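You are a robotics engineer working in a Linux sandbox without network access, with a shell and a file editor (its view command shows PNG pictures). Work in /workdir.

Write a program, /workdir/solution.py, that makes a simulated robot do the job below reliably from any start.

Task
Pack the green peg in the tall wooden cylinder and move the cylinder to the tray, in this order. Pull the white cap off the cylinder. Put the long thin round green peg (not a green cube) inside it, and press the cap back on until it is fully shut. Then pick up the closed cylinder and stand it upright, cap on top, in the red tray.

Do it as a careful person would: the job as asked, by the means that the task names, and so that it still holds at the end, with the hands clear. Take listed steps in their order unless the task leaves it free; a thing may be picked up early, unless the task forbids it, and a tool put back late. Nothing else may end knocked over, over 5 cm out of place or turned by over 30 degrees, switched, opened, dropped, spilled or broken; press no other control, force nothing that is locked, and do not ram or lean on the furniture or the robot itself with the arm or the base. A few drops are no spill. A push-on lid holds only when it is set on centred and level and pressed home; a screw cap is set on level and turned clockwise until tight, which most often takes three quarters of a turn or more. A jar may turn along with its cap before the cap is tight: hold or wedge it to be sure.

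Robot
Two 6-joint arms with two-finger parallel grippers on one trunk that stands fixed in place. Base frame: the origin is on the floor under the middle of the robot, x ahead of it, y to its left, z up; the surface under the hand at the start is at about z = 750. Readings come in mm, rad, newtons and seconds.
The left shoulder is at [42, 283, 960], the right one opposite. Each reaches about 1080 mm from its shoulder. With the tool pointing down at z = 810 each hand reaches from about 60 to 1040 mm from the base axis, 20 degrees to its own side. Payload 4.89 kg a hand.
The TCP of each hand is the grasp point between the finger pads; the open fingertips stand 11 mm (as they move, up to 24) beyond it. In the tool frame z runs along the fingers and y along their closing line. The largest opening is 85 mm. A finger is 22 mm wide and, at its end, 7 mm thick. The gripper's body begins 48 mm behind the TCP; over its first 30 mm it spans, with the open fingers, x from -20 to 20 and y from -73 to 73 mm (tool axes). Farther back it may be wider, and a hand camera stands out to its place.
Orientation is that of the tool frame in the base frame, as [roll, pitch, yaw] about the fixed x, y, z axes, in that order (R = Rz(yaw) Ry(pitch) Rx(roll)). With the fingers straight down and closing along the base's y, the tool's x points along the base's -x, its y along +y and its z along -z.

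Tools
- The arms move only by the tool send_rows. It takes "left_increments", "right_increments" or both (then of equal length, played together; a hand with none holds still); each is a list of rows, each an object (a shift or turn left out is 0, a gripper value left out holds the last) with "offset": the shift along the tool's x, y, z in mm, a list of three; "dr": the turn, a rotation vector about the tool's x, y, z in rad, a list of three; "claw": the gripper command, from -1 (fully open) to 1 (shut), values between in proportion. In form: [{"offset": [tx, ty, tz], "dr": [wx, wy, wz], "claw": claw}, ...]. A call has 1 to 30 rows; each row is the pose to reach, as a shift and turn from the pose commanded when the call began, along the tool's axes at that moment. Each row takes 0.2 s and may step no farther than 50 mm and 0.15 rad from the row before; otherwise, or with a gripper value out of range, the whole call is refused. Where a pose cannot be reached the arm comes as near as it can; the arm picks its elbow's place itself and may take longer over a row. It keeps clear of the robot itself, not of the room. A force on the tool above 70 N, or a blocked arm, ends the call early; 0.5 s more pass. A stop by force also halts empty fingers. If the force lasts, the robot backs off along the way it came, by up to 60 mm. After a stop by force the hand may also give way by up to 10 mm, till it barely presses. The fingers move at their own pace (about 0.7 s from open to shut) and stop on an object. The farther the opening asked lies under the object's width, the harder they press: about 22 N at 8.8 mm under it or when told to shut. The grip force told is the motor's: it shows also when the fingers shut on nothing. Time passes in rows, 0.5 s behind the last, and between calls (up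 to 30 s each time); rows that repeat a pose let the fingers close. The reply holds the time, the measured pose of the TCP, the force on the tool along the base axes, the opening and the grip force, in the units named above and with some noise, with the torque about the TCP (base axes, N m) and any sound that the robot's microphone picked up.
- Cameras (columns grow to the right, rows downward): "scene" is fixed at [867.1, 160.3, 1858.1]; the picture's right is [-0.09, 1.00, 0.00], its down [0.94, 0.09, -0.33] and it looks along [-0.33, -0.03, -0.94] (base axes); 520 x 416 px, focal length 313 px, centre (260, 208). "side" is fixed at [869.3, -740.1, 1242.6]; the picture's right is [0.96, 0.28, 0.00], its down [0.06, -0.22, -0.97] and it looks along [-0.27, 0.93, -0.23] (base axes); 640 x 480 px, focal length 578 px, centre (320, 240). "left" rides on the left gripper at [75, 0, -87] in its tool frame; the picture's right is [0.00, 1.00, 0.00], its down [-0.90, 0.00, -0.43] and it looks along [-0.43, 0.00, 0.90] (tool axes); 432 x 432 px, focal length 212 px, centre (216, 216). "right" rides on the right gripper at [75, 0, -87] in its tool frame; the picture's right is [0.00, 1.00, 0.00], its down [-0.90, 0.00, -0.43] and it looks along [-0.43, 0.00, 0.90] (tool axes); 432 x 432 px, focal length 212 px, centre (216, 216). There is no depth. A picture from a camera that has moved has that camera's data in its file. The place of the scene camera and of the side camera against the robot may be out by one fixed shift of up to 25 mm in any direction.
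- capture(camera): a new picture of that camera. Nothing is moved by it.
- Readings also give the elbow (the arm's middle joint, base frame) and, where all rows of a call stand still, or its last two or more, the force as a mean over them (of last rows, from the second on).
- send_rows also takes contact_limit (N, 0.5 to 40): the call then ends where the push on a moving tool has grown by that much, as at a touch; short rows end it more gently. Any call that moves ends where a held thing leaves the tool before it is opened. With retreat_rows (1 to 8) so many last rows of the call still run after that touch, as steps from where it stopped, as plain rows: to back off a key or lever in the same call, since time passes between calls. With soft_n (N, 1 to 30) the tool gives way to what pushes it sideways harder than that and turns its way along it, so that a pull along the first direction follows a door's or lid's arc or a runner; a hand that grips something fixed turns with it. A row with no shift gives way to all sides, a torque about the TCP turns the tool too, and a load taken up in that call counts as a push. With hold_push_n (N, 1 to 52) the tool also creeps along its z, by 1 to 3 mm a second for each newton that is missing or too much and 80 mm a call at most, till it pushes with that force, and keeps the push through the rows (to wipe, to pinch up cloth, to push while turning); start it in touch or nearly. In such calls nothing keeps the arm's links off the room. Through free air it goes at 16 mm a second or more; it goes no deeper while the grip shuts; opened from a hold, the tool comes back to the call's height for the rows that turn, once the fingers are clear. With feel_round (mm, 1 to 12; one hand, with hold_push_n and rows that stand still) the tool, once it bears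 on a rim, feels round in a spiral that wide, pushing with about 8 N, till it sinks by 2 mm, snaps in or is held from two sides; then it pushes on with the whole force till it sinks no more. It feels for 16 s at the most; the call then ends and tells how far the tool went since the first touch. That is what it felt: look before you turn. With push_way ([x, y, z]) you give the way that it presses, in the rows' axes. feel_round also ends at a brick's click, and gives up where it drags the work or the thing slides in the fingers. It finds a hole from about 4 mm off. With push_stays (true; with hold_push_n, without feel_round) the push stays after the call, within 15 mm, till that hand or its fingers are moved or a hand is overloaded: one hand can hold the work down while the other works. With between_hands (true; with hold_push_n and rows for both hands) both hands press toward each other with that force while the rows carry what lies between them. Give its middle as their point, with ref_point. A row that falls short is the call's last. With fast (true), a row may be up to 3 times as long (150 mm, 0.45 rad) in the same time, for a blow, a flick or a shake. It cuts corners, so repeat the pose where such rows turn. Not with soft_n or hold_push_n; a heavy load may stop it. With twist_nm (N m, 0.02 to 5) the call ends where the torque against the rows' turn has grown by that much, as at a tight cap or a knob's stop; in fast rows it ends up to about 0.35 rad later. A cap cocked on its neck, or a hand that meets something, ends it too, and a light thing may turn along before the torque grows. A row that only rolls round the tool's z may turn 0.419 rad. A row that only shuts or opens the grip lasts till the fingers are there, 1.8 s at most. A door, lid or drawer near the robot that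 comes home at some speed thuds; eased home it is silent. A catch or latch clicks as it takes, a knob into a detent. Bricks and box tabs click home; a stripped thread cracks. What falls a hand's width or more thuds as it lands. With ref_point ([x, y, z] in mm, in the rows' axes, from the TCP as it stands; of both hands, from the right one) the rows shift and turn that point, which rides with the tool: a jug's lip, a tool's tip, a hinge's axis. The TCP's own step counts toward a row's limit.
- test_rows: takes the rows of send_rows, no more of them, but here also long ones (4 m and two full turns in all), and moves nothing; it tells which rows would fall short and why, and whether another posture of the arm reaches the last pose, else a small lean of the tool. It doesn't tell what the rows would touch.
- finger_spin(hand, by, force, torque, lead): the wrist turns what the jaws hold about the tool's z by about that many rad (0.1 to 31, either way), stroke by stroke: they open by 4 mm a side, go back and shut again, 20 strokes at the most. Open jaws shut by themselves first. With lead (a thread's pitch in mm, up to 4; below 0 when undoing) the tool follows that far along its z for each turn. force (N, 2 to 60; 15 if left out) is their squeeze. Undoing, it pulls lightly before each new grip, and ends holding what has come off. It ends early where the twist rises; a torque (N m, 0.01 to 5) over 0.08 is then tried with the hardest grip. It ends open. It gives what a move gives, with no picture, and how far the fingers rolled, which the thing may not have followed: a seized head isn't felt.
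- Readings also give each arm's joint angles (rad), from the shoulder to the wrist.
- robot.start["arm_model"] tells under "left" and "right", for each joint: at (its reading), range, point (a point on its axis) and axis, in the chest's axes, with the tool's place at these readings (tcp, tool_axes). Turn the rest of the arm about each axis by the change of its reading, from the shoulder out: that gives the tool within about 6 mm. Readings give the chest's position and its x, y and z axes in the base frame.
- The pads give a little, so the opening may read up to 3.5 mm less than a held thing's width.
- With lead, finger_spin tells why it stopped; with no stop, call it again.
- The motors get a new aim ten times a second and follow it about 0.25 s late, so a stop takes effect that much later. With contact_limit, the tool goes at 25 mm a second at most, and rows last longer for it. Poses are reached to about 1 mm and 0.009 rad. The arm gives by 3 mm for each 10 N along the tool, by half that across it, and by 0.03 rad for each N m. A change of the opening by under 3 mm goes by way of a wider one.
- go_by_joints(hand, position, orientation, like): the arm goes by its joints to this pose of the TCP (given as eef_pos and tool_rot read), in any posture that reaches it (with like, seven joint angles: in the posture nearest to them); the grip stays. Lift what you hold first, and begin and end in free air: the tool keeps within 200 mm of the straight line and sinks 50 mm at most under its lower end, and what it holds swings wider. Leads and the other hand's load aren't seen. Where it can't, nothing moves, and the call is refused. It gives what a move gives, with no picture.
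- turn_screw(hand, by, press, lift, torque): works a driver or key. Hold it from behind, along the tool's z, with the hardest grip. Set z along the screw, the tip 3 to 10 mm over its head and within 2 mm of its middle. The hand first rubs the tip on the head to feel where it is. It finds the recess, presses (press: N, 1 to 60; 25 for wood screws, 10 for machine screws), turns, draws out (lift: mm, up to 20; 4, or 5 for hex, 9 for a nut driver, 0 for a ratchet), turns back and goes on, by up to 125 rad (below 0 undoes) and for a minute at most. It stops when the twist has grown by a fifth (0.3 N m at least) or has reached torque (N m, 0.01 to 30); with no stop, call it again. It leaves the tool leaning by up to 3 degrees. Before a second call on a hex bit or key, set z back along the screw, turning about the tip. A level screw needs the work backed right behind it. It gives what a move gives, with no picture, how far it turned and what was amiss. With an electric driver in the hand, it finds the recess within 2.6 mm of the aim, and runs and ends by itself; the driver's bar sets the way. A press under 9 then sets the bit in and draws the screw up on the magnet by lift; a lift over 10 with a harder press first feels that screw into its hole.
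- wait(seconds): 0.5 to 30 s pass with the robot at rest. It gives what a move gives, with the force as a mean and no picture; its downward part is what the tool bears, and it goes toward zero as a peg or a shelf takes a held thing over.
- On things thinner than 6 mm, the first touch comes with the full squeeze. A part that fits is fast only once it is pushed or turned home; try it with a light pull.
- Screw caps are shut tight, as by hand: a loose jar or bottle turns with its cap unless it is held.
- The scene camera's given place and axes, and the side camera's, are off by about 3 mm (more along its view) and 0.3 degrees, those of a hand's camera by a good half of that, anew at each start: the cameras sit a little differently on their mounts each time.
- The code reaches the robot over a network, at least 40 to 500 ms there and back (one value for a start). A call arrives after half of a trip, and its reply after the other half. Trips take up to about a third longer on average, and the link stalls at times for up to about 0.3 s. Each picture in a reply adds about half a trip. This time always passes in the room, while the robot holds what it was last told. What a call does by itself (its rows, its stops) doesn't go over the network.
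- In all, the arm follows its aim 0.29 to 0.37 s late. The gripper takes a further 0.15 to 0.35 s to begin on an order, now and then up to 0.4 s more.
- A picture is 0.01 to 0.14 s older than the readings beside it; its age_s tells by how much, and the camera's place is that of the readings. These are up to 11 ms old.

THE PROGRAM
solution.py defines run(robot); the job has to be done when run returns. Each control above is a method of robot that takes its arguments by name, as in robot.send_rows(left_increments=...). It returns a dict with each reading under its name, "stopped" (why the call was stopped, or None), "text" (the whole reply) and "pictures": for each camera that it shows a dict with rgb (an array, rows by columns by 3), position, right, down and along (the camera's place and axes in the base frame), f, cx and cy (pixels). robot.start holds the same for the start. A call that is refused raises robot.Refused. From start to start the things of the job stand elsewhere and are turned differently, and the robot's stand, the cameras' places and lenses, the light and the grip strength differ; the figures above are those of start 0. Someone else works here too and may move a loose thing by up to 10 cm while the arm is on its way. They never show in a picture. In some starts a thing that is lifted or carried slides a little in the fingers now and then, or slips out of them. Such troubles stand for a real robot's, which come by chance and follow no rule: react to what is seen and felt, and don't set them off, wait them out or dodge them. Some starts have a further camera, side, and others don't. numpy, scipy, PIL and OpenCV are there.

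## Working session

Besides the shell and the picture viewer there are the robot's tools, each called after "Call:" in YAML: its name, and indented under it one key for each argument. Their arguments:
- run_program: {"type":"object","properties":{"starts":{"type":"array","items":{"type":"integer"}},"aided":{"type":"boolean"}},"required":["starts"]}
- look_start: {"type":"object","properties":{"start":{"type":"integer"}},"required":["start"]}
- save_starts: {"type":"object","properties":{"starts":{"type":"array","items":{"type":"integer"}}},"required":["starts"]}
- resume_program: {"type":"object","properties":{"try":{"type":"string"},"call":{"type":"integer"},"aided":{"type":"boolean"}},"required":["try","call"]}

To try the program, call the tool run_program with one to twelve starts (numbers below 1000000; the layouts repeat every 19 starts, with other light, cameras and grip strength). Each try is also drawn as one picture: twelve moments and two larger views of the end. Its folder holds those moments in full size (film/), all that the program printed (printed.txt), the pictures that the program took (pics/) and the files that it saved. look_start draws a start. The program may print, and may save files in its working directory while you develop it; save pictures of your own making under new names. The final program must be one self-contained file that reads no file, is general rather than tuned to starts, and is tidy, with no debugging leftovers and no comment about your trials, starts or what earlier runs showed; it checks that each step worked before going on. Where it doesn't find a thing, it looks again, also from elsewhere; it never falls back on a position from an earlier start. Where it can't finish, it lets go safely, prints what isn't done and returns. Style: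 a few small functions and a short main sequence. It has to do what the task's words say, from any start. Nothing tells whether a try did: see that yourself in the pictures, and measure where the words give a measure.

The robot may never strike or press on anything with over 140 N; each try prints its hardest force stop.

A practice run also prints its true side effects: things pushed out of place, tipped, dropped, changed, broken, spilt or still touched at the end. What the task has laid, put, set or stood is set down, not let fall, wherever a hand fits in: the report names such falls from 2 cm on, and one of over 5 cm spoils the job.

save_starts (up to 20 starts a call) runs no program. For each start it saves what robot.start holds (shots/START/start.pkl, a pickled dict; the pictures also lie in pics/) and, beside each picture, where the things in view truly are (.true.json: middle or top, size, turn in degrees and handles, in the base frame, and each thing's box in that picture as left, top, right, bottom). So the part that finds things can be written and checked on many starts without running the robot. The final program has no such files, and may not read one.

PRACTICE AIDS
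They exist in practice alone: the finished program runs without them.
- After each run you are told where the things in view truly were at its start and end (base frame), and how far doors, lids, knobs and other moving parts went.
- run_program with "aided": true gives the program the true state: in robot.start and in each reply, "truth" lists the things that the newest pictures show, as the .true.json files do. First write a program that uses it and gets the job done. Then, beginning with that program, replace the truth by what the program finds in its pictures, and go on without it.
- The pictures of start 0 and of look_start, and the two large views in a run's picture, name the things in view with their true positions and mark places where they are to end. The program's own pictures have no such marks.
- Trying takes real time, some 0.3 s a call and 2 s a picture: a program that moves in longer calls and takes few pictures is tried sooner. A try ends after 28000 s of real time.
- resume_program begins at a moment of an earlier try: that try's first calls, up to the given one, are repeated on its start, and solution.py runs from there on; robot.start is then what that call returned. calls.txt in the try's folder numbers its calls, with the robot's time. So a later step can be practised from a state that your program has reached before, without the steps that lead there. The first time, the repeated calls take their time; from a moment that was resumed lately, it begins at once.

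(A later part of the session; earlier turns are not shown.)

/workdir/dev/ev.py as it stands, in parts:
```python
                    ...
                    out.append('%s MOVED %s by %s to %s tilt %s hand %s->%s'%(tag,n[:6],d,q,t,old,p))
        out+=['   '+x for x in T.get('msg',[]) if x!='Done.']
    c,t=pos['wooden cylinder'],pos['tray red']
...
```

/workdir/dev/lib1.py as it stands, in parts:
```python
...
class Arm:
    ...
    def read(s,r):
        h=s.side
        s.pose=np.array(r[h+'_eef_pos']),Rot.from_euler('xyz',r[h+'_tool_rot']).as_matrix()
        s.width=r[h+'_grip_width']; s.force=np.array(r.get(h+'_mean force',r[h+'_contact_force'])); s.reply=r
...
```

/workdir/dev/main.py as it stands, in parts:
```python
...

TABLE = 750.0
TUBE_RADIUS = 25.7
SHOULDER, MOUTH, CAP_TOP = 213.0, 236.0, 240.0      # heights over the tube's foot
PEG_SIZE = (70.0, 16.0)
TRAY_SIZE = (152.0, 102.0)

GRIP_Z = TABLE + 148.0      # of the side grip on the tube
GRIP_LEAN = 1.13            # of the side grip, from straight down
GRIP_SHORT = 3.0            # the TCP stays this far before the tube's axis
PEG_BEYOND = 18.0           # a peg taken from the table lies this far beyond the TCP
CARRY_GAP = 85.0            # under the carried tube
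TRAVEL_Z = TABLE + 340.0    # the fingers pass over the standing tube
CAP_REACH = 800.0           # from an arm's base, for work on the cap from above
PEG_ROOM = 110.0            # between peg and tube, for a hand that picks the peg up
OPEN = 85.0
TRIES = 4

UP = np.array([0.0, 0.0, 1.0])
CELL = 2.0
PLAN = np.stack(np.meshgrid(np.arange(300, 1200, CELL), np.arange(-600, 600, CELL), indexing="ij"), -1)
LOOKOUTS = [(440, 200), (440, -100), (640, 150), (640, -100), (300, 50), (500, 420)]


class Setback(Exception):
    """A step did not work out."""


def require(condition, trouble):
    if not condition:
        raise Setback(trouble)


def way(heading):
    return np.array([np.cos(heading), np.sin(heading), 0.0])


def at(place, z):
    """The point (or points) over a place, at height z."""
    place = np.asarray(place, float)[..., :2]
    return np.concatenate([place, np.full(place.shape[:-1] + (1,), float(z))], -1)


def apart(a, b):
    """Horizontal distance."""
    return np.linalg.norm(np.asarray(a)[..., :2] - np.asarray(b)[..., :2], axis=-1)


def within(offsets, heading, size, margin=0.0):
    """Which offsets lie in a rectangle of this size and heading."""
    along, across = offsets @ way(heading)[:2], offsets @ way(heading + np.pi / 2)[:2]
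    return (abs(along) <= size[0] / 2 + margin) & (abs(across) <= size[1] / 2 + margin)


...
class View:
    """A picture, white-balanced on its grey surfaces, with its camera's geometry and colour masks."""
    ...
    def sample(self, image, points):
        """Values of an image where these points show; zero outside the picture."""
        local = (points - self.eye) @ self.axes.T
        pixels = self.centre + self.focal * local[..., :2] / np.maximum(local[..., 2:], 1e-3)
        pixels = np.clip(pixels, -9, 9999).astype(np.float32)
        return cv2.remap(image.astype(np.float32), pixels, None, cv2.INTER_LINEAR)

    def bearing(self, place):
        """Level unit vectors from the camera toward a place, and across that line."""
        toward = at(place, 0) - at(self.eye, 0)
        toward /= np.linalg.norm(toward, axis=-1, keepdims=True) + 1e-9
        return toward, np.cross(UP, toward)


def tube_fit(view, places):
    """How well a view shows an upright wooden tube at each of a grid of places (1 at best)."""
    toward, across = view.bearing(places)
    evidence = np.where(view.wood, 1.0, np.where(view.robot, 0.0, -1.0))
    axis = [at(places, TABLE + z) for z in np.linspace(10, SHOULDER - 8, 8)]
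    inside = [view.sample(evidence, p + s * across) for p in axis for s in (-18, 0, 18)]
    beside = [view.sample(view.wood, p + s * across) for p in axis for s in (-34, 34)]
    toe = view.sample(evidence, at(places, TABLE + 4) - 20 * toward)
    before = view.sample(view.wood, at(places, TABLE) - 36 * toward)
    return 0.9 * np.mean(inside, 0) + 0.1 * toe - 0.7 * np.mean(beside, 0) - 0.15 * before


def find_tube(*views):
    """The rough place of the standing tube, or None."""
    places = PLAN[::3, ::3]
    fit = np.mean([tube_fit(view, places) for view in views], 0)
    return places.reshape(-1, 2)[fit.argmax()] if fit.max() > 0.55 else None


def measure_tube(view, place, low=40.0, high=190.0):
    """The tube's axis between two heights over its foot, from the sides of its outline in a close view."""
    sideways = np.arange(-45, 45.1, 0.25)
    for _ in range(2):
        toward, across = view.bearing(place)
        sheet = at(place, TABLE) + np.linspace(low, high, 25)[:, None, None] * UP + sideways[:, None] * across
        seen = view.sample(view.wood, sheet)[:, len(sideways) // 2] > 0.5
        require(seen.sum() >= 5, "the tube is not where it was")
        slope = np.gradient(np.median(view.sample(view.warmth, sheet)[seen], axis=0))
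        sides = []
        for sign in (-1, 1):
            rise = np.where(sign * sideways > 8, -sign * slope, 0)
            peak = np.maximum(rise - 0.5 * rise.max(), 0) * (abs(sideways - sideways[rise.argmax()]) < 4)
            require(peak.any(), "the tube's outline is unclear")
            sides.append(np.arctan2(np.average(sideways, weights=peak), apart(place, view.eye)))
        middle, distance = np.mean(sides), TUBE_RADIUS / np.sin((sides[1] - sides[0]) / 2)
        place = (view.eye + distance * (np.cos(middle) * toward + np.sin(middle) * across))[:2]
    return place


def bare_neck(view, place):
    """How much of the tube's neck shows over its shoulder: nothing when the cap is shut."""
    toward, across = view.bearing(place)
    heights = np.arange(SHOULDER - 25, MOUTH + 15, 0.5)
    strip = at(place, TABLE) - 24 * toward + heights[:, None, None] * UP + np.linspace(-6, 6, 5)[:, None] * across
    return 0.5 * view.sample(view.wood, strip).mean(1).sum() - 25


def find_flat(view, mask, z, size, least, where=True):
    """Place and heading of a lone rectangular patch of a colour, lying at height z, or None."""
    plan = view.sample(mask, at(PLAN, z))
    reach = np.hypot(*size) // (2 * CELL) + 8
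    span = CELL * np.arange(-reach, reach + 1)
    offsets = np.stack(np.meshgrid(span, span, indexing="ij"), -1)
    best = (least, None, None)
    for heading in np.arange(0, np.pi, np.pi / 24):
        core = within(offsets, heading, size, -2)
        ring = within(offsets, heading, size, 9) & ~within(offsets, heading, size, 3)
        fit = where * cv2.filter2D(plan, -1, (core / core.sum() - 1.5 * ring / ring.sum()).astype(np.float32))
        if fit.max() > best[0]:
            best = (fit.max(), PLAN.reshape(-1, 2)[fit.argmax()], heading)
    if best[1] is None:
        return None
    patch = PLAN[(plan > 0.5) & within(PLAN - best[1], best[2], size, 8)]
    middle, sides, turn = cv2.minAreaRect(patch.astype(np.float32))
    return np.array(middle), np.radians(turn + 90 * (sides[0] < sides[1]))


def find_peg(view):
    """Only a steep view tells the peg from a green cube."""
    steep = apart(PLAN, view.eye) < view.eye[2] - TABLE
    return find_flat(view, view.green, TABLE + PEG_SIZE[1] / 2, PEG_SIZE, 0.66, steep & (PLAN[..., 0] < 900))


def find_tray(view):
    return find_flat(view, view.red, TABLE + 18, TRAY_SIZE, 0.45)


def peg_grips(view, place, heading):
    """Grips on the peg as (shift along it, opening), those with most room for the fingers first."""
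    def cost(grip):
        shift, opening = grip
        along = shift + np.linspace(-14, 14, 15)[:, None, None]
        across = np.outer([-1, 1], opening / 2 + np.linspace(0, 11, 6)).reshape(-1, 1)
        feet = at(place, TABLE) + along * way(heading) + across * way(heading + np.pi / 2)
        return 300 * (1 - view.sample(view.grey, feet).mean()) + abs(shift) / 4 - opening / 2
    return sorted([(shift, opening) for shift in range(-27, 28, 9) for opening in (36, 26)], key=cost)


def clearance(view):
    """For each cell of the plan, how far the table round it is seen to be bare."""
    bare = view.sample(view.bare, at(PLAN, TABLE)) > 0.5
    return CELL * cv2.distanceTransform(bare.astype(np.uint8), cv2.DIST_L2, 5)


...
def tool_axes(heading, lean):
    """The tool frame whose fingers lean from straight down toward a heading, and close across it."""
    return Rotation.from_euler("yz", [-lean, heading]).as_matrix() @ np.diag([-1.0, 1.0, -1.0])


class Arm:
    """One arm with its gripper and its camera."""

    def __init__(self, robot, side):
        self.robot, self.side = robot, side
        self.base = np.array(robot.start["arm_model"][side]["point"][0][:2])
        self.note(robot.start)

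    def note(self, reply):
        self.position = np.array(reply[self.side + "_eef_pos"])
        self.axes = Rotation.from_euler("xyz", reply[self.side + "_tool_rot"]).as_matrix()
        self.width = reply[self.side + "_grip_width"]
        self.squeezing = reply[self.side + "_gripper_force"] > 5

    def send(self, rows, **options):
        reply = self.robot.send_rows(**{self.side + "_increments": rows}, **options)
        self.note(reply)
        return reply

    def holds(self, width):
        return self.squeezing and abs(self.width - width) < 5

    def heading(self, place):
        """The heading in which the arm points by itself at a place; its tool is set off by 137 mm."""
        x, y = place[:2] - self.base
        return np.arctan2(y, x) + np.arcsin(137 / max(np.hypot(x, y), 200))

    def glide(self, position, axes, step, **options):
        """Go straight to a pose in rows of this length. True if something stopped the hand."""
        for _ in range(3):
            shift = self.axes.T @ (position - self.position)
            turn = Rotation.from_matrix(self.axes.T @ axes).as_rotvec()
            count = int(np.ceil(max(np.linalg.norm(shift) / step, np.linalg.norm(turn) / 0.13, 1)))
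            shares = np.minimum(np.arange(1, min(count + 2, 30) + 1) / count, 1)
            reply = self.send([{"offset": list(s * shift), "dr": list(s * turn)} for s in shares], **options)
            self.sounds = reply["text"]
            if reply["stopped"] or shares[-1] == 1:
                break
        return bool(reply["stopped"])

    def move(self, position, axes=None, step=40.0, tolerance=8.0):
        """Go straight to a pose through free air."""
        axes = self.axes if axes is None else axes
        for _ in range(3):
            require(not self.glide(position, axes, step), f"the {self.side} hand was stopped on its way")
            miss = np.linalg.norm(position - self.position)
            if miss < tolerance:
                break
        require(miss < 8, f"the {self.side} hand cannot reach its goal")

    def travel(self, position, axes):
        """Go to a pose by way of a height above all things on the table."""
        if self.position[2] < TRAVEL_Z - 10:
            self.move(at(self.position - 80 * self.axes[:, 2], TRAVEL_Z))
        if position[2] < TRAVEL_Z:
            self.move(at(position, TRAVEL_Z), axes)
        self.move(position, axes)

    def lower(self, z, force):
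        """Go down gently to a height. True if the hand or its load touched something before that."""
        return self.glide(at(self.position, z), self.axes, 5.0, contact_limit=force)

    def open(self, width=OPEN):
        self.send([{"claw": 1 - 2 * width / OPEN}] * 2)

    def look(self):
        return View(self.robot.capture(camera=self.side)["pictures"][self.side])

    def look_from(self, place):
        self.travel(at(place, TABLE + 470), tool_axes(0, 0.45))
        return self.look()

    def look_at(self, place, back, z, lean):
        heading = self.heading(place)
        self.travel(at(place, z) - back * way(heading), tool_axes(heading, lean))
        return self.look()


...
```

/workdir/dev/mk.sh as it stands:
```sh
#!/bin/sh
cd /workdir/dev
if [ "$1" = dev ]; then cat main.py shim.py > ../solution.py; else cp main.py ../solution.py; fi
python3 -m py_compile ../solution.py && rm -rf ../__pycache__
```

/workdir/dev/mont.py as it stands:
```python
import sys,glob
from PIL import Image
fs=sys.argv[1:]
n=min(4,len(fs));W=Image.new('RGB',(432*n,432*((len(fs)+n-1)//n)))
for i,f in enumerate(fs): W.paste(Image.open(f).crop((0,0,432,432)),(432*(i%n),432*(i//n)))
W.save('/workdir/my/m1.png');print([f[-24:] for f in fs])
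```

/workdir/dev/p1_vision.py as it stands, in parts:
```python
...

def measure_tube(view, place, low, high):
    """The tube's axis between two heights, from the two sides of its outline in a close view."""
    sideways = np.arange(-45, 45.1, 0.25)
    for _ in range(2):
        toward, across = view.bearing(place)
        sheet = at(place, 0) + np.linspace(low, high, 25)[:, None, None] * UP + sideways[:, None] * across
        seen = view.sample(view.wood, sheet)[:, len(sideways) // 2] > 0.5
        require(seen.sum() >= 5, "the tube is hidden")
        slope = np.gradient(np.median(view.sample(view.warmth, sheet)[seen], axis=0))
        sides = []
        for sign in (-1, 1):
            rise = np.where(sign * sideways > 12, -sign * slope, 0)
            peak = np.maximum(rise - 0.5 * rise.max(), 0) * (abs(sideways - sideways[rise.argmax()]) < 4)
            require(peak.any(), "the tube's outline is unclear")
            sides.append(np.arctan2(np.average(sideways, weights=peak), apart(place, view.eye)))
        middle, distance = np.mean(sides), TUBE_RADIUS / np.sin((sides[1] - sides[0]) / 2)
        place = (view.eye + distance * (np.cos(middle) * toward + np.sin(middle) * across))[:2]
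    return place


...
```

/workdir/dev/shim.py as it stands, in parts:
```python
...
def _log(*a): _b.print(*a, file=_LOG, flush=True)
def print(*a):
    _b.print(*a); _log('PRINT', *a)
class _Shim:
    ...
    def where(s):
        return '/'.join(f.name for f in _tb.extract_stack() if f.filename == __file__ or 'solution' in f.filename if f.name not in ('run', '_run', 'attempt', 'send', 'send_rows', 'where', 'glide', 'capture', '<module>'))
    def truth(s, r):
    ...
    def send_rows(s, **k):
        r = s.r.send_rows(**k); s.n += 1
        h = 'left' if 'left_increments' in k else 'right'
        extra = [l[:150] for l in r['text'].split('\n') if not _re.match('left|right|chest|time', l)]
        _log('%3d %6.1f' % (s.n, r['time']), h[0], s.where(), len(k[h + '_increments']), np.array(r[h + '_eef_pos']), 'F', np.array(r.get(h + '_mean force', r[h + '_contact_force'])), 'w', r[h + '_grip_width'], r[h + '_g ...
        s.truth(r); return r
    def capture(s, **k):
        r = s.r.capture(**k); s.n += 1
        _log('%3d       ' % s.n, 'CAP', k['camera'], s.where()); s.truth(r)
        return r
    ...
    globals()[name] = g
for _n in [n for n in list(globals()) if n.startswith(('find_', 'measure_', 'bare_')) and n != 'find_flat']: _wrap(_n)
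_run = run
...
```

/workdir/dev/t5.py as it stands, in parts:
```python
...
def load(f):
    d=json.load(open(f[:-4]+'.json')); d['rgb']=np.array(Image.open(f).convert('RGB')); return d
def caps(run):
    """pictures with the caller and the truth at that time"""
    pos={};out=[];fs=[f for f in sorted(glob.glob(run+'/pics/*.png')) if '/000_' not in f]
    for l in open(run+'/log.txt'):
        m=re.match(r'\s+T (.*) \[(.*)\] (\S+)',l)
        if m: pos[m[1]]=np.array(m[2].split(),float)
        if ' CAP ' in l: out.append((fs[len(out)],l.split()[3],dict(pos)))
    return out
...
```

```bash
cd /workdir/dev; cat > t6.py <<'E'
from t5 import *
def wb(p):
    rgb = cv2.GaussianBlur(np.asarray(p["rgb"], np.float32), (0, 0), 0.6)
    grey = rgb[(np.ptp(rgb, axis=2) < 0.25 * rgb.max(2)) & (rgb.max(2) > 40)]
    return rgb/np.median(grey[grey.sum(1) >= np.median(grey.sum(1))], axis=0)
np.set_printoptions(precision=2)
tiles=[]
for run in sorted(glob.glob('../runs/009*')):
    o=[]
    for k,(f,w,T) in enumerate(caps(run)):
        if k in (0,1,2,3,7):
            p=load(f);v=View(p);W=wb(p);c=T['wooden cylinder'][:2];t,a=v.bearing(c)
            pts=at(c,750)+np.linspace(20,130 if k>2 else 170,12)[:,None,None]*UP+np.linspace(-15,15,5)[:,None]*a
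            x=v.sample(W,pts).reshape(-1,3);x=x[x[:,0]>.02]
            o.append('r%.2f g%.2f-%.2f b%.2f-%.2f'%(np.median(x[:,0]),*np.percentile(x[:,1]/x[:,0],[10,90]),*np.percentile(x[:,2]/x[:,0],[10,90])))
            if run[-2:]=='26' and k<4: tiles.append(np.vstack([np.clip(W*190,0,255),np.dstack([v.wood*255]*3)]))
    print(run[-2:],' | '.join(o))
Image.fromarray(np.hstack(tiles).astype(np.uint8)).save('../my/m1.png')
E
python3 t6.py
```

```text
23 r0.62 g0.79-0.82 b0.50-0.53 | r0.60 g0.80-0.82 b0.51-0.53 | r0.62 g0.80-0.82 b0.52-0.54 | r0.57 g0.79-0.82 b0.49-0.53 | r0.55 g0.79-0.82 b0.50-0.53
24 r0.71 g0.82-0.83 b0.54-0.57 | r0.64 g0.80-0.82 b0.51-0.55 | r0.64 g0.79-0.82 b0.51-0.55 | r0.62 g0.79-0.82 b0.50-0.55 | r0.63 g0.78-0.82 b0.50-0.55
25 r0.64 g0.78-0.82 b0.50-0.54 | r0.60 g0.77-0.80 b0.49-0.53 | r0.58 g0.76-0.80 b0.48-0.53 | r0.57 g0.76-0.79 b0.47-0.52 | r0.57 g0.76-0.79 b0.47-0.52
26 r0.59 g0.81-1.00 b0.53-0.99 | r0.66 g0.82-0.84 b0.53-0.59 | r0.66 g0.82-0.84 b0.53-0.59 | r0.62 g0.80-0.83 b0.52-0.56 | r0.60 g0.80-0.83 b0.52-0.55
27 r0.67 g0.81-0.84 b0.52-0.58 | r0.62 g0.79-0.83 b0.51-0.55 | r0.61 g0.79-0.82 b0.50-0.54 | r0.60 g0.78-0.81 b0.49-0.53 | r0.59 g0.77-0.81 b0.47-0.53
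28 r0.64 g0.80-0.83 b0.51-0.59 | r0.64 g0.81-0.83 b0.52-0.55 | r0.64 g0.79-0.82 b0.50-0.53 | r0.61 g0.79-0.81 b0.49-0.52 | r0.59 g0.78-0.81 b0.48-0.52
29 r0.61 g0.80-0.82 b0.50-0.53 | r0.59 g0.79-0.82 b0.49-0.54 | r0.57 g0.79-0.82 b0.50-0.54 | r0.55 g0.79-0.82 b0.49-0.54 | r0.55 g0.79-0.82 b0.48-0.53
30 r0.65 g0.80-0.84 b0.52-0.56 | r0.59 g0.79-0.82 b0.51-0.55 | r0.57 g0.80-0.82 b0.51-0.55 | r0.55 g0.79-0.82 b0.51-0.54 | r0.55 g0.79-0.81 b0.50-0.54
31 r0.61 g0.79-0.82 b0.51-0.54 | r0.60 g0.80-0.82 b0.51-0.56 | r0.58 g0.78-0.82 b0.50-0.55 | r0.58 g0.78-0.81 b0.49-0.54 | r0.56 g0.78-0.81 b0.50-0.53
32 r0.64 g0.80-0.85 b0.51-0.62 | r0.64 g0.81-0.83 b0.51-0.55 | r0.61 g0.81-0.83 b0.51-0.55 | r0.58 g0.80-0.83 b0.51-0.55 | r0.56 g0.80-0.83 b0.51-0.55
33 r0.63 g0.80-0.83 b0.51-0.55 | r0.55 g0.76-0.81 b0.47-0.53 | r0.53 g0.76-0.82 b0.48-0.53 | r0.51 g0.74-0.81 b0.46-0.53 | r0.49 g0.74-0.80 b0.47-0.53
34 r0.62 g0.79-0.82 b0.51-0.54 | r0.60 g0.80-0.83 b0.52-0.57 | r0.59 g0.80-0.82 b0.51-0.55 | r0.57 g0.79-0.82 b0.51-0.54 | r0.56 g0.79-0.81 b0.49-0.53
```

View /workdir/my/m1.png

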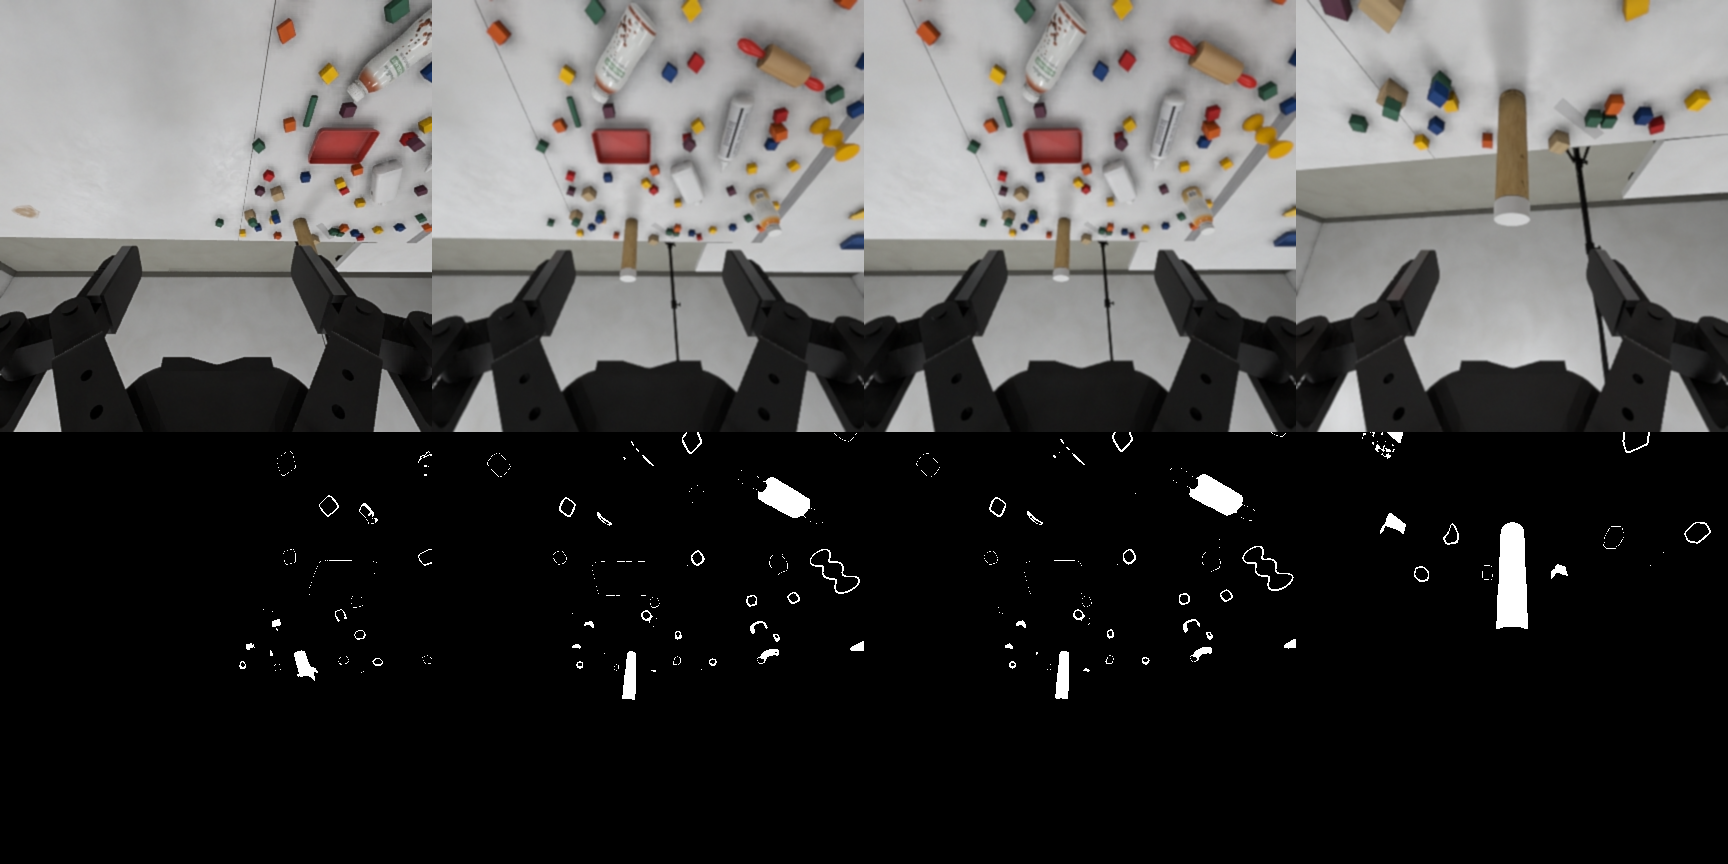

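```bash
cd /workdir/dev; python3 - <<'E'
s=open('main.py').read()
def sub(a,b):
    global s
    assert s.count(a)==1,(s.count(a),a)
    s=s.replace(a,b)
def between(a,b,new):
    global s
    i=s.index(a);j=s.index(b,i) if b else len(s)
    s=s[:i]+new+s[j:]
between("TABLE = 750.0","class Setback",'''TABLE = 750.0
TUBE_RADIUS = 25.7
SHOULDER, MOUTH, CAP_TOP = 213.0, 236.0, 240.0      # heights over the tube's foot
CAP_WIDTH = 53.0
PEG_LENGTH, PEG_WIDTH = 70.0, 16.0
TRAY_SIZE, TRAY_HEIGHT = (152.0, 102.0), 26.0

GRIP_Z = TABLE + 148.0      # of the side grip on the tube
GRIP_LEAN = 1.13            # of the side grip, from straight down
GRIP_SHORT = 3.0            # the TCP stays this far before the tube's axis
PEG_BEYOND = 18.0           # a peg taken from the table lies this far beyond the TCP
CARRY_Z = GRIP_Z + 120.0    # the carried tube clears the things on the table, even if it slides
TRAVEL_Z = TABLE + 340.0    # the fingers pass over the standing tube
CAP_REACH = 800.0           # from an arm's base, for work on the cap from above
SIDE_REACH = (550.0, 1000.0)    # from an arm's base, for the side grip
PEG_ROOM = 110.0            # between peg and tube, for a hand that picks the peg up
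OPEN = 85.0
TRIES = 5

UP = np.array([0.0, 0.0, 1.0])
CELL = 2.0
PLAN = np.stack(np.meshgrid(np.arange(250, 1200, CELL), np.arange(-600, 600, CELL), indexing="ij"), -1)
LOOKOUTS = [(440, 200), (440, -100), (640, 150), (620, -100), (300, 50), (500, 420)]


''')
sub('''def within(''','''def aligned(heading, other):
    """Of the two headings of a line, the one nearer to another heading."""
    return heading - np.pi * np.round((heading - other) / np.pi)


def within(''')
sub("np.linspace(10, SHOULDER - 8, 8)","np.linspace(10, SHOULDER - 28, 8)")
sub("for s in (-18, 0, 18)]","for s in (-15, 0, 15)]")
sub("fit.max() > 0.55","fit.max() > 0.65")
sub("def measure_tube(view, place, low=40.0, high=190.0):","def measure_tube(view, place, low, high):")
between("def bare_neck(","def find_flat(",'''def cap_is_on(view, place):
    """Whether the wood ends at the tube's shoulder, so that the cap covers the neck."""
    toward, across = view.bearing(place)
    heights = np.arange(SHOULDER - 25, MOUTH + 15)
    strip = at(place, TABLE) - 24 * toward + heights[:, None, None] * UP + np.linspace(-6, 6, 5)[:, None] * across
    return heights[0] + view.sample(view.wood, strip).mean(1).sum() < (SHOULDER + MOUTH) / 2


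''')
between("def find_peg(","def peg_grips(",'''def find_peg(view):
    """Only a steep view tells the peg from a green cube."""
    steep = apart(PLAN, view.eye) < 0.95 * (view.eye[2] - TABLE)
    return find_flat(view, view.green, TABLE + PEG_WIDTH / 2, (PEG_LENGTH, PEG_WIDTH), 0.68, steep)


def find_tray(view):
    found = find_flat(view, view.red, TABLE + TRAY_HEIGHT, TRAY_SIZE, 0.5)
    return found and found[0]


''')
sub("range(-27, 28, 9)","range(-18, 28, 9)")
between("class Arm:",None,'''class Arm:
    """One arm with its gripper and its camera."""

    def __init__(self, robot, side):
        self.robot, self.side, self.heard = robot, side, ""
        self.base = np.array(robot.start["arm_model"][side]["point"][0][:2])
        self.note(robot.start)

    def note(self, reply):
        self.position = np.array(reply[self.side + "_eef_pos"])
        self.axes = Rotation.from_euler("xyz", reply[self.side + "_tool_rot"]).as_matrix()
        self.width = reply[self.side + "_grip_width"]
        self.squeezing = reply[self.side + "_gripper_force"] > 5

    def holds(self, width):
        return self.squeezing and abs(self.width - width) < 5

    def heading(self, place):
        """The heading in which the arm points by itself at a place; its tool is set off by 137 mm."""
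        x, y = place[:2] - self.base
        return np.arctan2(y, x) + np.arcsin(137 / max(np.hypot(x, y), 200))

    def send(self, rows, **options):
        """Play rows. True if something stopped the hand."""
        reply = self.robot.send_rows(**{self.side + "_increments": rows}, **options)
        self.note(reply)
        self.heard += reply["text"]
        return bool(reply["stopped"])

    def glide(self, position, axes, step, **options):
        """Go straight toward a pose in rows of this length. True if something stopped the hand."""
        for _ in range(3):
            shift = self.axes.T @ (position - self.position)
            turn = Rotation.from_matrix(self.axes.T @ axes).as_rotvec()
            count = int(np.ceil(max(np.linalg.norm(shift) / step, np.linalg.norm(turn) / 0.13, 1)))
            shares = np.minimum(np.arange(1, min(count + 2, 30) + 1) / count, 1)
            stopped = self.send([{"offset": list(s * shift), "dr": list(s * turn)} for s in shares], **options)
            if stopped or shares[-1] == 1:
                break
        return stopped

    def move(self, position, axes=None, step=40.0, tolerance=8.0):
        """Go straight to a pose through free air, and correct what is left over the tolerance."""
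        axes = self.axes if axes is None else axes
        for _ in range(3):
            require(not self.glide(position, axes, step), f"the {self.side} hand was stopped on its way")
            miss = np.linalg.norm(position - self.position)
            if miss < tolerance:
                return
        require(miss < 8, f"the {self.side} hand cannot reach its goal")

    def rise(self):
        """Draw back and up to a height above all things on the table."""
        if self.position[2] < TRAVEL_Z - 10:
            self.move(at(self.position - 80 * self.axes[:, 2], TRAVEL_Z), tolerance=60)

    def travel(self, position, axes):
        """Go to a pose over the things on the table."""
        self.rise()
        if position[2] < TRAVEL_Z:
            self.move(at(position, TRAVEL_Z), axes, tolerance=60)
        self.move(position, axes)

    def lower(self, z, force):
        """Go down gently to a height. True if the hand or its load touched something before that."""
        return self.glide(at(self.position, z), self.axes, 6.0, contact_limit=force)

    def set_opening(self, width):
        self.send([{"claw": 1 - 2 * width / OPEN}] * 2)

    def look(self):
        return View(self.robot.capture(camera=self.side)["pictures"][self.side])

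    def look_from(self, place):
        self.travel(at(place, TABLE + 470), tool_axes(0, 0.45))
        return self.look()

    def look_at(self, place, back, z, lean):
        heading = self.heading(place)
        self.travel(at(place, z) - back * way(heading), tool_axes(heading, lean))
        return self.look()


# ---------------------------------------------------------------- the job

class Job:
    """The steps of the job, with the places where its things were last seen."""

    def __init__(self, robot):
        self.left, self.right = Arm(robot, "left"), Arm(robot, "right")
        self.tube = self.peg = self.tray = None
        self.room = np.zeros(PLAN.shape[:2])    # bare table round each cell of the plan
        self.taken_from = None                  # where the gripped tube last stood
        self.heading = None                     # of the left hand toward the tube
        self.cap_seat = None                    # right TCP on the shut cap, from the tube's foot, in tool axes

    # -- finding things

    def park_right(self):
        self.right.travel(at(self.right.base + (460, 0), TRAVEL_Z), tool_axes(0, 0))

    def search(self, finder, name, *views):
        """What a finder sees in these views, or else from one lookout after the other."""
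        for view in views:
            if (found := finder(view)) is not None:
                return found
        for place in LOOKOUTS:
            if (found := finder(self.left.look_from(place))) is not None:
                return found
        raise Setback(f"the {name} is nowhere to be seen")

    def survey(self):
        views = [self.left.look_from((440, 200)), self.right.look_from((440, -200))]
        self.park_right()
        self.room = np.max([clearance(view) for view in views], 0)
        self.tube = self.search(find_tube, "tube", *views)
        self.peg = self.search(find_peg, "peg", *views)[0]
        self.tray = self.search(find_tray, "tray", *views)

    def bare_spot(self, suitable, near):
        """A roomy one of the suitable cells of the plan, not far from a place."""
        fits = suitable & (self.room > 40)
        require(fits.any(), "there is no bare spot on the table")
        return PLAN[fits][np.argmin((apart(PLAN, near) - 8 * np.minimum(self.room, 55))[fits])]

    # -- handling the tube

    def sight_tube(self):
        """Bring the left hand before and above the tube, and see where that stands."""
        for _ in range(TRIES):
            view = self.left.look_at(self.tube, 200, TRAVEL_Z, 0.9)
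            before, self.tube = self.tube, self.search(find_tube, "tube", view)
            if apart(before, self.tube) < 40:
                self.heading = self.left.heading(self.tube)
                return
        raise Setback("the tube does not stay in its place")

    def approach_tube(self, back, z, lean, **options):
        """Put the left TCP this far before the tube's axis."""
        self.left.move(at(self.tube, z) - back * way(self.heading), tool_axes(self.heading, lean), **options)

    def check_tube(self, heights=(60, 135), leeway=12.0):
        """Measure the tube's place from close by."""
        view = self.left.look()
        before, self.tube = self.tube, measure_tube(view, self.tube, *heights)
        require(apart(before, self.tube) < leeway, "the tube has moved")
        return view

    def face_tube(self):
        """Bring the left hand level with the tube and look at it."""
        self.sight_tube()
        self.approach_tube(115, GRIP_Z + 10, GRIP_LEAN)
        return self.check_tube((60, 190), leeway=35)

    def grip_tube(self):
        """Take the standing tube from the side, watching it as the hand draws near."""
        left = self.left
        self.face_tube()
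        left.set_opening(OPEN)
        for back in (80, 52, 27, GRIP_SHORT):
            self.approach_tube(back, GRIP_Z, GRIP_LEAN, step=15)
            self.check_tube()
        self.approach_tube(GRIP_SHORT, GRIP_Z, GRIP_LEAN, tolerance=1.0)
        left.set_opening(0)
        require(left.holds(2 * TUBE_RADIUS), "the left hand missed the tube")
        self.check_tube()
        ahead = way(self.heading)
        self.tube = self.taken_from = (left.position + ((at(self.tube, 0) - left.position) @ ahead) * ahead)[:2]

    def carry_tube(self, place):
        """Bring the gripped tube over a place."""
        self.left.move(at(self.left.position, CARRY_Z), step=20)
        self.tube, self.heading = place, self.left.heading(place)
        self.approach_tube(GRIP_SHORT, CARRY_Z, GRIP_LEAN, step=25, tolerance=2.0)
        require(self.left.holds(2 * TUBE_RADIUS), "the tube slipped out")

    def set_tube_down(self):
        require(self.left.lower(GRIP_Z - 50, 3), "the tube does not come to stand")

    def release_tube(self):
        """Let go of the standing tube, draw back and look at it."""
        self.left.set_opening(OPEN)
        self.left.move(self.left.position - 110 * way(self.heading), step=25)
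        return self.check_tube(leeway=25)

    def handy(self, places, margin=0.0):
        """Whether both hands can work on a tube at these places, and the left one at the peg."""
        wrist = self.peg - 120 * way(self.left.heading(self.peg))[:2]
        reach = apart(places, self.left.base)
        return np.min([CAP_REACH - apart(places, self.right.base), reach - SIDE_REACH[0], SIDE_REACH[1] - reach,
                       apart(places, self.peg) - PEG_ROOM, apart(places, wrist) - PEG_ROOM - 40], 0) > margin

    def make_tube_handy(self):
        """If need be, move the tube to a bare spot that suits both hands."""
        if not self.handy(self.tube):
            spot = self.bare_spot(self.handy(PLAN, 15), self.tube)
            self.grip_tube()
            self.carry_tube(spot)
            self.set_tube_down()
            self.release_tube()

    def hold_tube_for_cap(self):
        """Hold the tube where it stands and bring the right hand over it."""
        self.make_tube_handy()
        self.grip_tube()
        require(apart(self.tube, self.right.base) < CAP_REACH + 15, "the cap is out of reach")
        self.right.travel(at(self.tube, TRAVEL_Z), tool_axes(self.heading, 0))

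    def leave_tube(self):
        """Take both hands off the tube and look at it."""
        self.park_right()
        self.set_tube_down()
        return self.release_tube()

    # -- the cap

    def pull_cap(self):
        right = self.right
        if right.holds(CAP_WIDTH):
            view = self.face_tube()
        else:
            self.hold_tube_for_cap()
            right.move(at(self.tube, TABLE + CAP_TOP - 3), tool_axes(self.heading, 0), step=20, tolerance=0.8)
            right.set_opening(0)
            require(right.holds(CAP_WIDTH), "the right hand missed the cap")
            self.cap_seat = right.axes.T @ (right.position - at(self.tube, TABLE))
            right.heard = ""
            right.move(right.position + 55 * UP, step=4)
            if "pop" not in right.heard:
                right.lower(TABLE + CAP_TOP - 5, 10)
                right.set_opening(OPEN)
                raise Setback("the cap did not come off")
            view = self.leave_tube()
        require(not cap_is_on(view, self.tube), "the cap is still on")

    def press_cap_on(self):
        right = self.right
        if right.holds(CAP_WIDTH):
            self.hold_tube_for_cap()
            axes = tool_axes(self.heading, 0)
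            seat = at(self.tube, TABLE) + axes @ self.cap_seat
            right.move(seat + 50 * UP, axes, step=20, tolerance=0.6)
            right.heard = ""
            if right.lower(seat[2] + 12, 2):
                right.send([{}] * 2, hold_push_n=20, feel_round=6)
            right.send([{}] * 16, hold_push_n=22)
            require("snap" in right.heard, "the cap did not snap shut")
            right.set_opening(OPEN)
            view = self.leave_tube()
        else:
            view = self.face_tube()
        require(cap_is_on(view, self.tube), "the cap is not on the tube")

    # -- the peg

    def check_peg(self, heading):
        """Measure the peg's place and heading from close above."""
        view = self.left.look()
        found = find_peg(view)
        require(found is not None and apart(found[0], self.peg) < 12, "the peg has moved")
        self.peg = found[0]
        return view, aligned(found[1], heading)

    def pick_peg(self):
        """Take the lying peg from above, at a part of it where both fingers get down to the table."""
        left, grip_z = self.left, TABLE + PEG_WIDTH / 2 + PEG_BEYOND
        left.set_opening(36)
        self.peg, heading = self.search(find_peg, "peg", left.look_at(self.peg, 50, TRAVEL_Z, 0))
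        require(apart(self.peg, left.base) < CAP_REACH + 100, "the peg is out of reach")
        self.make_tube_handy()
        heading = aligned(heading, left.heading(self.peg))
        left.travel(at(self.peg, grip_z + 60), tool_axes(heading, 0))
        view, heading = self.check_peg(heading)
        for shift, opening in peg_grips(view, self.peg, heading)[:6]:
            left.set_opening(opening)
            left.move(at(self.peg, grip_z + 40) + shift * way(heading), tool_axes(heading, 0), tolerance=1.0)
            self.check_peg(heading)
            left.lower(grip_z, 4)
            if left.position[2] < grip_z + 3:
                break
            left.move(at(left.position, grip_z + 40))
        left.set_opening(0)
        require(left.holds(PEG_WIDTH), "the left hand missed the peg")

    def put_peg_in(self):
        left, mouth = self.left, TABLE + MOUTH
        if not left.holds(PEG_WIDTH):
            self.pick_peg()
        self.sight_tube()
        for back, leeway in ((135, 35), (85, 12)):
            self.approach_tube(back, mouth + 50, np.pi / 2)
            self.check_tube((170, 210), leeway)
        self.approach_tube(85, mouth + 90, np.pi / 2)
        self.approach_tube(PEG_BEYOND, mouth + 90, np.pi / 2, step=20, tolerance=1.5)
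        require(not left.lower(mouth + 16, 2), "the peg does not go into the tube")
        self.check_tube((170, 210), leeway=8)
        require(left.holds(PEG_WIDTH), "the peg slipped out")
        left.heard = ""
        left.set_opening(40)
        if "thud" not in left.heard:
            require(find_peg(left.look_at(self.tube, 150, TRAVEL_Z, 0.3)) is None, "the peg is not in the tube")

    # -- the tray

    def off_tray(self):
        """How far the tube is from the tray's middle, as the right hand sees that now."""
        found = find_tray(self.right.look_at(self.tray, 200, TABLE + 430, 0.3))
        require(found is not None, "the tray is not where it was")
        self.tray = found
        return apart(self.tube, self.tray)

    def stand_in_tray(self):
        self.tray = self.search(find_tray, "tray", self.left.look_at(self.tray, 50, TRAVEL_Z, 0))
        self.grip_tube()
        for _ in range(TRIES):
            self.carry_tube(self.tray)
            if self.off_tray() < 8:
                self.set_tube_down()
                if self.off_tray() < 14:
                    break
        require(apart(self.tube, self.tray) < 14, "the tube cannot be brought into the tray")
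        require(cap_is_on(self.release_tube(), self.tube), "the cap is not on the tube")
        require(self.off_tray() < 30, "the tube is not in the tray")
        self.left.rise()
        self.park_right()

    # -- when things go wrong

    def recover(self):
        """Get the right hand out of the way, and stand a gripped tube back where it was."""
        if not self.right.holds(CAP_WIDTH):
            self.right.set_opening(OPEN)
        self.park_right()
        if self.left.holds(2 * TUBE_RADIUS):
            if apart(self.left.position, self.taken_from) > 15:
                self.carry_tube(self.taken_from)
            self.set_tube_down()
            self.release_tube()

    def let_go(self, arm):
        """Lay a held peg or cap down on a bare spot, and take the hand away."""
        if arm.holds(PEG_WIDTH) or arm is self.right and arm.holds(CAP_WIDTH):
            suitable = (abs(apart(PLAN, arm.base) - 600) < 200) & (apart(PLAN, self.tube) > 200)
            spot = self.bare_spot(suitable, arm.position)
            arm.travel(at(spot, TABLE + 90), tool_axes(arm.heading(spot), 0))
            arm.lower(TABLE, 3)
        arm.set_opening(min(arm.width + 30, OPEN))
        arm.rise()


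def works(robot, action, *arguments):
    """Carry out an action. False, with a word on why, if it did not work."""
    try:
        action(*arguments)
        return True
    except (Setback, robot.Refused) as trouble:
        print(f"Setback: {trouble}.")
        return False


def run(robot):
    job = Job(robot)
    steps = [("find the things", job.survey), ("pull the cap off", job.pull_cap),
             ("put the peg in", job.put_peg_in), ("press the cap on", job.press_cap_on),
             ("stand the tube in the tray", job.stand_in_tray)]
    for done, (_, step) in enumerate(steps):
        for _ in range(TRIES):
            if works(robot, step):
                break
            works(robot, job.recover)
        else:
            for arm in (job.left, job.right):
                works(robot, job.let_go, arm)
            print("Not done:", "; ".join(name for name, _ in steps[done:]) + ".")
            return
    print("Done: the closed tube stands in the tray with the peg inside.")
''')
open('main.py','w').write(s)
s=open('shim.py').read()
s=s.replace("'attempt',","'works',").replace("('find_', 'measure_', 'bare_')","('find_', 'measure_', 'cap_is')")
s=s.replace("    _b.print(*a); _log('PRINT', *a)","    _b.print(str(a[0])[:70], *a[1:]); _log('PRINT', *a)")
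open('shim.py','w').write(s)
E
cat > x1.py <<'E'
_put = Job.put_peg_in
def _peek(self):
    _put(self); self.left.rise(); self.left.look_at(self.tube, 250, TRAVEL_Z, .9)
    h = self.right.heading(self.tube) - np.pi / 2
    for z in (1090, 1030):
        self.right.travel(at(self.tube, z) + 75 * way(h), tool_axes(h, 0)); self.right.look()
    self.park_right()
Job.put_peg_in = _peek
E
sed -i 's/cat main.py shim.py/cat main.py shim.py $2/' mk.sh; sed -i "s/if x!='Done.'/if x[:4]!='Done'/" ev.py; ./mk.sh dev x1.py
```

```text
(no output)
```

Call:
run_program:
  starts: [35,36,37]
  aided: true

```text
start 35: the program ran to its end; ended at 451 s after 222 calls; force stops 0; side effects: none; picture: runs/010_start35/film.png
truly, at the start (base frame, mm): wooden cylinder middle [946.0, 99.0, 868.0], turned 56.0 degrees; thin peg middle [574.0, -79.0, 758.0], turned -87.0 degrees; tray red top [660.0, 30.0, 754.0], turned 90.0 degrees
truly, at the end (base frame, mm): wooden cylinder middle [662.0, 30.0, 872.0], turned 44.0 degrees; thin peg middle [657.0, 32.0, 797.0], turned -107.0 degrees; tray red top [661.0, 30.0, 754.0], turned 90.0 degrees; white cylinder cap middle [662.0, 30.0, 981.0], turned 45.0 degrees; hazelnut drink bottle middle [464.0, 43.0, 779.0], turned -129.0 degrees; cube middle [489.0, 142.0, 762.0], turned 148.0 degrees; bottle cap middle [523.0, -6.0, 778.0], turned -129.0 degrees; cube middle [472.0, 193.0, 762.0], turned 147.0 degrees; cube middle [394.0, 172.0, 762.0], turned 132.0 degrees; cube middle [567.0, 6.0, 762.0], turned 96.0 degrees; cube middle [397.0, 7.0, 762.0], turned 130.0 degrees; cube middle [640.0, 203.0, 787.0], turned 148.0 degrees; cube middle [603.0, 220.0, 762.0], turned 132.0 degrees; cube middle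 [494.0, -70.0, 762.0], turned 141.0 degrees; cube middle [641.0, 201.0, 762.0], turned 103.0 degrees; cube middle [347.0, -34.0, 762.0], turned 145.0 degrees
Setback: the tray is not where it was.
Setback: the tray is not where it was.
Done: the closed tube stands in the tray with the peg inside.

start 36: the program ran to its end; ended at 268 s after 184 calls; force stops 0; side effects: none; picture: runs/010_start36/film.png
truly, at the start (base frame, mm): wooden cylinder middle [860.0, 75.0, 868.0], turned 178.0 degrees; thin peg middle [524.0, -29.0, 758.0], turned -87.0 degrees; tray red top [610.0, 80.0, 754.0], turned 90.0 degrees
truly, at the end (base frame, mm): wooden cylinder middle [610.0, 85.0, 872.0], turned 173.0 degrees; thin peg middle [611.0, 83.0, 797.0], turned -57.0 degrees; tray red top [611.0, 80.0, 754.0], turned 90.0 degrees; white cylinder cap middle [610.0, 85.0, 981.0], turned 173.0 degrees; hazelnut drink bottle middle [414.0, 93.0, 779.0], turned -129.0 degrees; bottle cap middle [473.0, 44.0, 778.0], turned -129.0 degrees; cube middle [439.0, 192.0, 762.0], turned 148.0 degrees; cube middle [422.0, 243.0, 762.0], turned 147.0 degrees; cube middle [517.0, 56.0, 762.0], turned 96.0 degrees; cube middle [344.0, 222.0, 762.0], turned 132.0 degrees; cube middle [347.0, 57.0, 762.0], turned 130.0 degrees; cube middle [590.0, 253.0, 787.0], turned 148.0 degrees; cube middle [444.0, -20.0, 762.0], turned 141.0 degrees; cube middle [553.0, 270.0, 762.0], turned 132.0 degrees; cube middle [591.0, 251.0, 762.0], turned 103.0 degrees; cube middle [297.0, 16.0, 762.0], turned 145.0 degrees
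Setback: the peg has moved.
Done: the closed tube stands in the tray with the peg inside.

start 37: the program ran to its end; ended at 392 s after 230 calls; force stops 0; side effects: none; picture: runs/010_start37/film.png
truly, at the start (base frame, mm): wooden cylinder middle [966.0, 185.0, 868.0], turned -11.0 degrees; thin peg middle [574.0, 22.0, 758.0], turned -87.0 degrees; tray red top [660.0, 130.0, 754.0], turned 90.0 degrees
truly, at the end (base frame, mm): wooden cylinder middle [641.0, 125.0, 872.0], turned -17.0 degrees; thin peg middle [637.0, 123.0, 797.0], turned -81.0 degrees; tray red top [660.0, 130.0, 754.0], turned 90.0 degrees; white cylinder cap middle [641.0, 125.0, 981.0], turned -18.0 degrees; hazelnut drink bottle middle [464.0, 143.0, 779.0], turned -129.0 degrees; bottle cap middle [523.0, 94.0, 778.0], turned -129.0 degrees; cube middle [489.0, 242.0, 762.0], turned 148.0 degrees; cube middle [397.0, 107.0, 762.0], turned 130.0 degrees; cube middle [567.0, 106.0, 762.0], turned 96.0 degrees; cube middle [472.0, 293.0, 762.0], turned 147.0 degrees; cube middle [394.0, 272.0, 762.0], turned 132.0 degrees; cube middle [494.0, 30.0, 762.0], turned 141.0 degrees; cube middle [639.0, 303.0, 787.0], turned 148.0 degrees; cube middle [347.0, 66.0, 762.0], turned 145.0 degrees; cube middle [603.0, 321.0, 762.0], turned 132.0 degrees; sorting tray middle [660.0, 130.0, 764.0], turned 90.0 degrees
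Setback: the tray is not where it was.
Setback: the tray is not where it was.
Done: the closed tube stands in the tray with the peg inside.
```

```bash
cd /workdir/dev; python3 ev.py 010 | grep -v "first touch" | cut -c1-170; for s in 35 37; do echo == $s; grep -A400 "stand_in_tray/carry" ../runs/010_start$s/log.txt | grep "find_tray\|PRINT\|off_tray/look_at/look\|lower" | cut -c1-130; done; cat > sel.py <<'E'
from t5 import *
import subprocess
fs=[]
for spec in sys.argv[1:]:
    run,pat,sl=spec.split(',')
    fs+=eval('[f for f,w,T in caps("../runs/"+run) if pat in w][%s]'%sl)
subprocess.run(['python3','mont.py']+fs)
E
python3 sel.py 010_start35,_peek,: 010_start36,_peek,: 010_start35,off_tray,:4 010_start37,off_tray,:4
```

```text
start35 tube-tray [  2.   1. 118.] peg [ -5.   1. -75.] cap [  0.  -1. 109.] t 450.8
        Setback: the tray is not where it was.
        Setback: the tray is not where it was.
start36 tube-tray [  1.   5. 118.] peg [  0.  -2. -75.] cap [  0.  -1. 109.] t 268.4
     #64 put_peg_in/pick_peg/move MOVED thin p by [80.  6.  0.] to [604. -23. 758.] tilt 90 hand [522. -31. 837.]->[523. -29. 816.]
        Setback: the peg has moved.
start37 tube-tray [-19.  -5. 118.] peg [ -4.  -2. -75.] cap [  0.   0. 109.] t 391.9
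     #23 carry_tube/approach_tube/move SLIDE wooden rel -8 tilt 1
     #117 press_cap_on SLIDE white  rel 6 tilt 0
        Setback: the tray is not where it was.
     #154 carry_tube/approach_tube/move SLIDE wooden rel -8 tilt 0
     #180 stand_in_tray/carry_tube/move SLIDE wooden rel -0 tilt 0
     #185 stand_in_tray/set_tube_down/lower SLIDE wooden rel -5 tilt 0
        Setback: the tray is not where it was.
     #217 stand_in_tray/carry_tube/move SLIDE wooden rel -48 tilt 4
== 35
144        CAP right stand_in_tray/off_tray/look_at/look
        = find_tray [658.  30.]
145  288.6 l stand_in_tray/set_tube_down/lower 30 [655.8  32.3 902.1] F [ 0.5 -0.6  1.2] w 51.6 40.6 stopped in row 22 (left hand)
147        CAP right stand_in_tray/off_tray/look_at/look
        = find_tray None
PRINT Setback: the tray is not where it was.
152  307.7 l recover/set_tube_down/lower 30 [728.3 -78.8 898. ] F [-0.2 -0.5  1.2] w 51.6 40.2 stopped in row 23 (left hand): the 
        = find_tray [659.  31.]
178        CAP right stand_in_tray/off_tray/look_at/look
        = find_tray [659.  30.]
179  361.2 l stand_in_tray/set_tube_down/lower 30 [655.6  31.4 902. ] F [ 0.3 -1.   0.8] w 51.4 39.9 stopped in row 22 (left hand)
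181        CAP right stand_in_tray/off_tray/look_at/look
        = find_tray None
PRINT Setback: the tray is not where it was.
186  380.4 l recover/set_tube_down/lower 30 [729.3 -79.5 898. ] F [ 0.   0.4 -0.2] w 51.4 40.3 stopped in row 23 (left hand): the 
        = find_tray [659.  32.]
212        CAP right stand_in_tray/off_tray/look_at/look
        = find_tray [660.  30.]
213  433.8 l stand_in_tray/set_tube_down/lower 30 [656.5  33.1 902.2] F [ 0.1  0.  -0.3] w 51.8 40.2 stopped in row 22 (left hand)
215        CAP right stand_in_tray/off_tray/look_at/look
        = find_tray [659.  20.]
220        CAP right stand_in_tray/off_tray/look_at/look
        = find_tray [659.  30.]
PRINT Done: the closed tube stands in the tray with the peg inside.
== 37
147        CAP right stand_in_tray/off_tray/look_at/look
        = find_tray [658. 131.]
148  244.1 l stand_in_tray/set_tube_down/lower 30 [654.2 131.4 905. ] F [0.5 0.3 0.2] w 50.3 23.1 stopped in row 21 (left hand): t
150        CAP right stand_in_tray/off_tray/look_at/look
        = find_tray None
PRINT Setback: the tray is not where it was.
156  264.3 l recover/set_tube_down/lower 30 [ 796.8 -162.   905.9] F [ 0.3 -0.4 -0.5] w 50.3 23.6 stopped in row 21 (left hand): t
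        = find_tray [657. 130.]
184        CAP right stand_in_tray/off_tray/look_at/look
        = find_tray [658. 131.]
185  312.6 l stand_in_tray/set_tube_down/lower 30 [655.1 131.9 907.2] F [ 0.4 -0.1  0.2] w 50.2 23.5 stopped in row 21 (left hand)
187        CAP right stand_in_tray/off_tray/look_at/look
        = find_tray None
PRINT Setback: the tray is not where it was.
193  332.6 l recover/set_tube_down/lower 30 [ 795.1 -161.7  903.4] F [1.4 0.4 0.8] w 50.2 23.5 stopped in row 22 (left hand): the 
        = find_tray [657. 129.]
220        CAP right stand_in_tray/off_tray/look_at/look
        = find_tray [658. 131.]
221  377.9 l stand_in_tray/set_tube_down/lower 30 [654.  129.7 950.3] F [-0.4 -1.2  1.8] w 50.2 22.7 stopped in row 14 (left hand)
223        CAP right stand_in_tray/off_tray/look_at/look
        = find_tray [657. 131.]
228        CAP right stand_in_tray/off_tray/look_at/look
        = find_tray [657. 131.]
PRINT Done: the closed tube stands in the tray with the peg inside.
['tart35/pics/079_left.png', 'tart35/pics/083_left.png', 'tart35/pics/089_left.png', 'tart35/pics/095_left.png', 'tart35/pics/097_left.png', 'tart35/pics/100_left.png', 'tart35/pics/105_left.png', 'tart35/pics/109_left.png', 'art35/pics/112_right.png', 'art35/pics/115_right.png', 'tart36/pics/074_left.png', 'tart36/pics/078_left.png', 'tart36/pics/081_left.png', 'tart36/pics/087_left.png', 'tart36/pics/091_left.png', 'tart36/pics/094_left.png', 'tart36/pics/100_left.png', 'tart36/pics/106_left.png', 'tart36/pics/113_left.png', 'tart36/pics/119_left.png', 'tart36/pics/125_left.png', 'tart36/pics/128_left.png', 'tart36/pics/130_left.png', 'tart36/pics/135_left.png', 'tart36/pics/139_left.png', 'art36/pics/142_right.png', 'art36/pics/145_right.png', 'art35/pics/177_right.png', 'art35/pics/181_right.png',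 'art35/pics/215_right.png', 'art35/pics/219_right.png', 'art37/pics/178_right.png', 'art37/pics/181_right.png', 'art37/pics/219_right.png', 'art37/pics/223_right.png']
```

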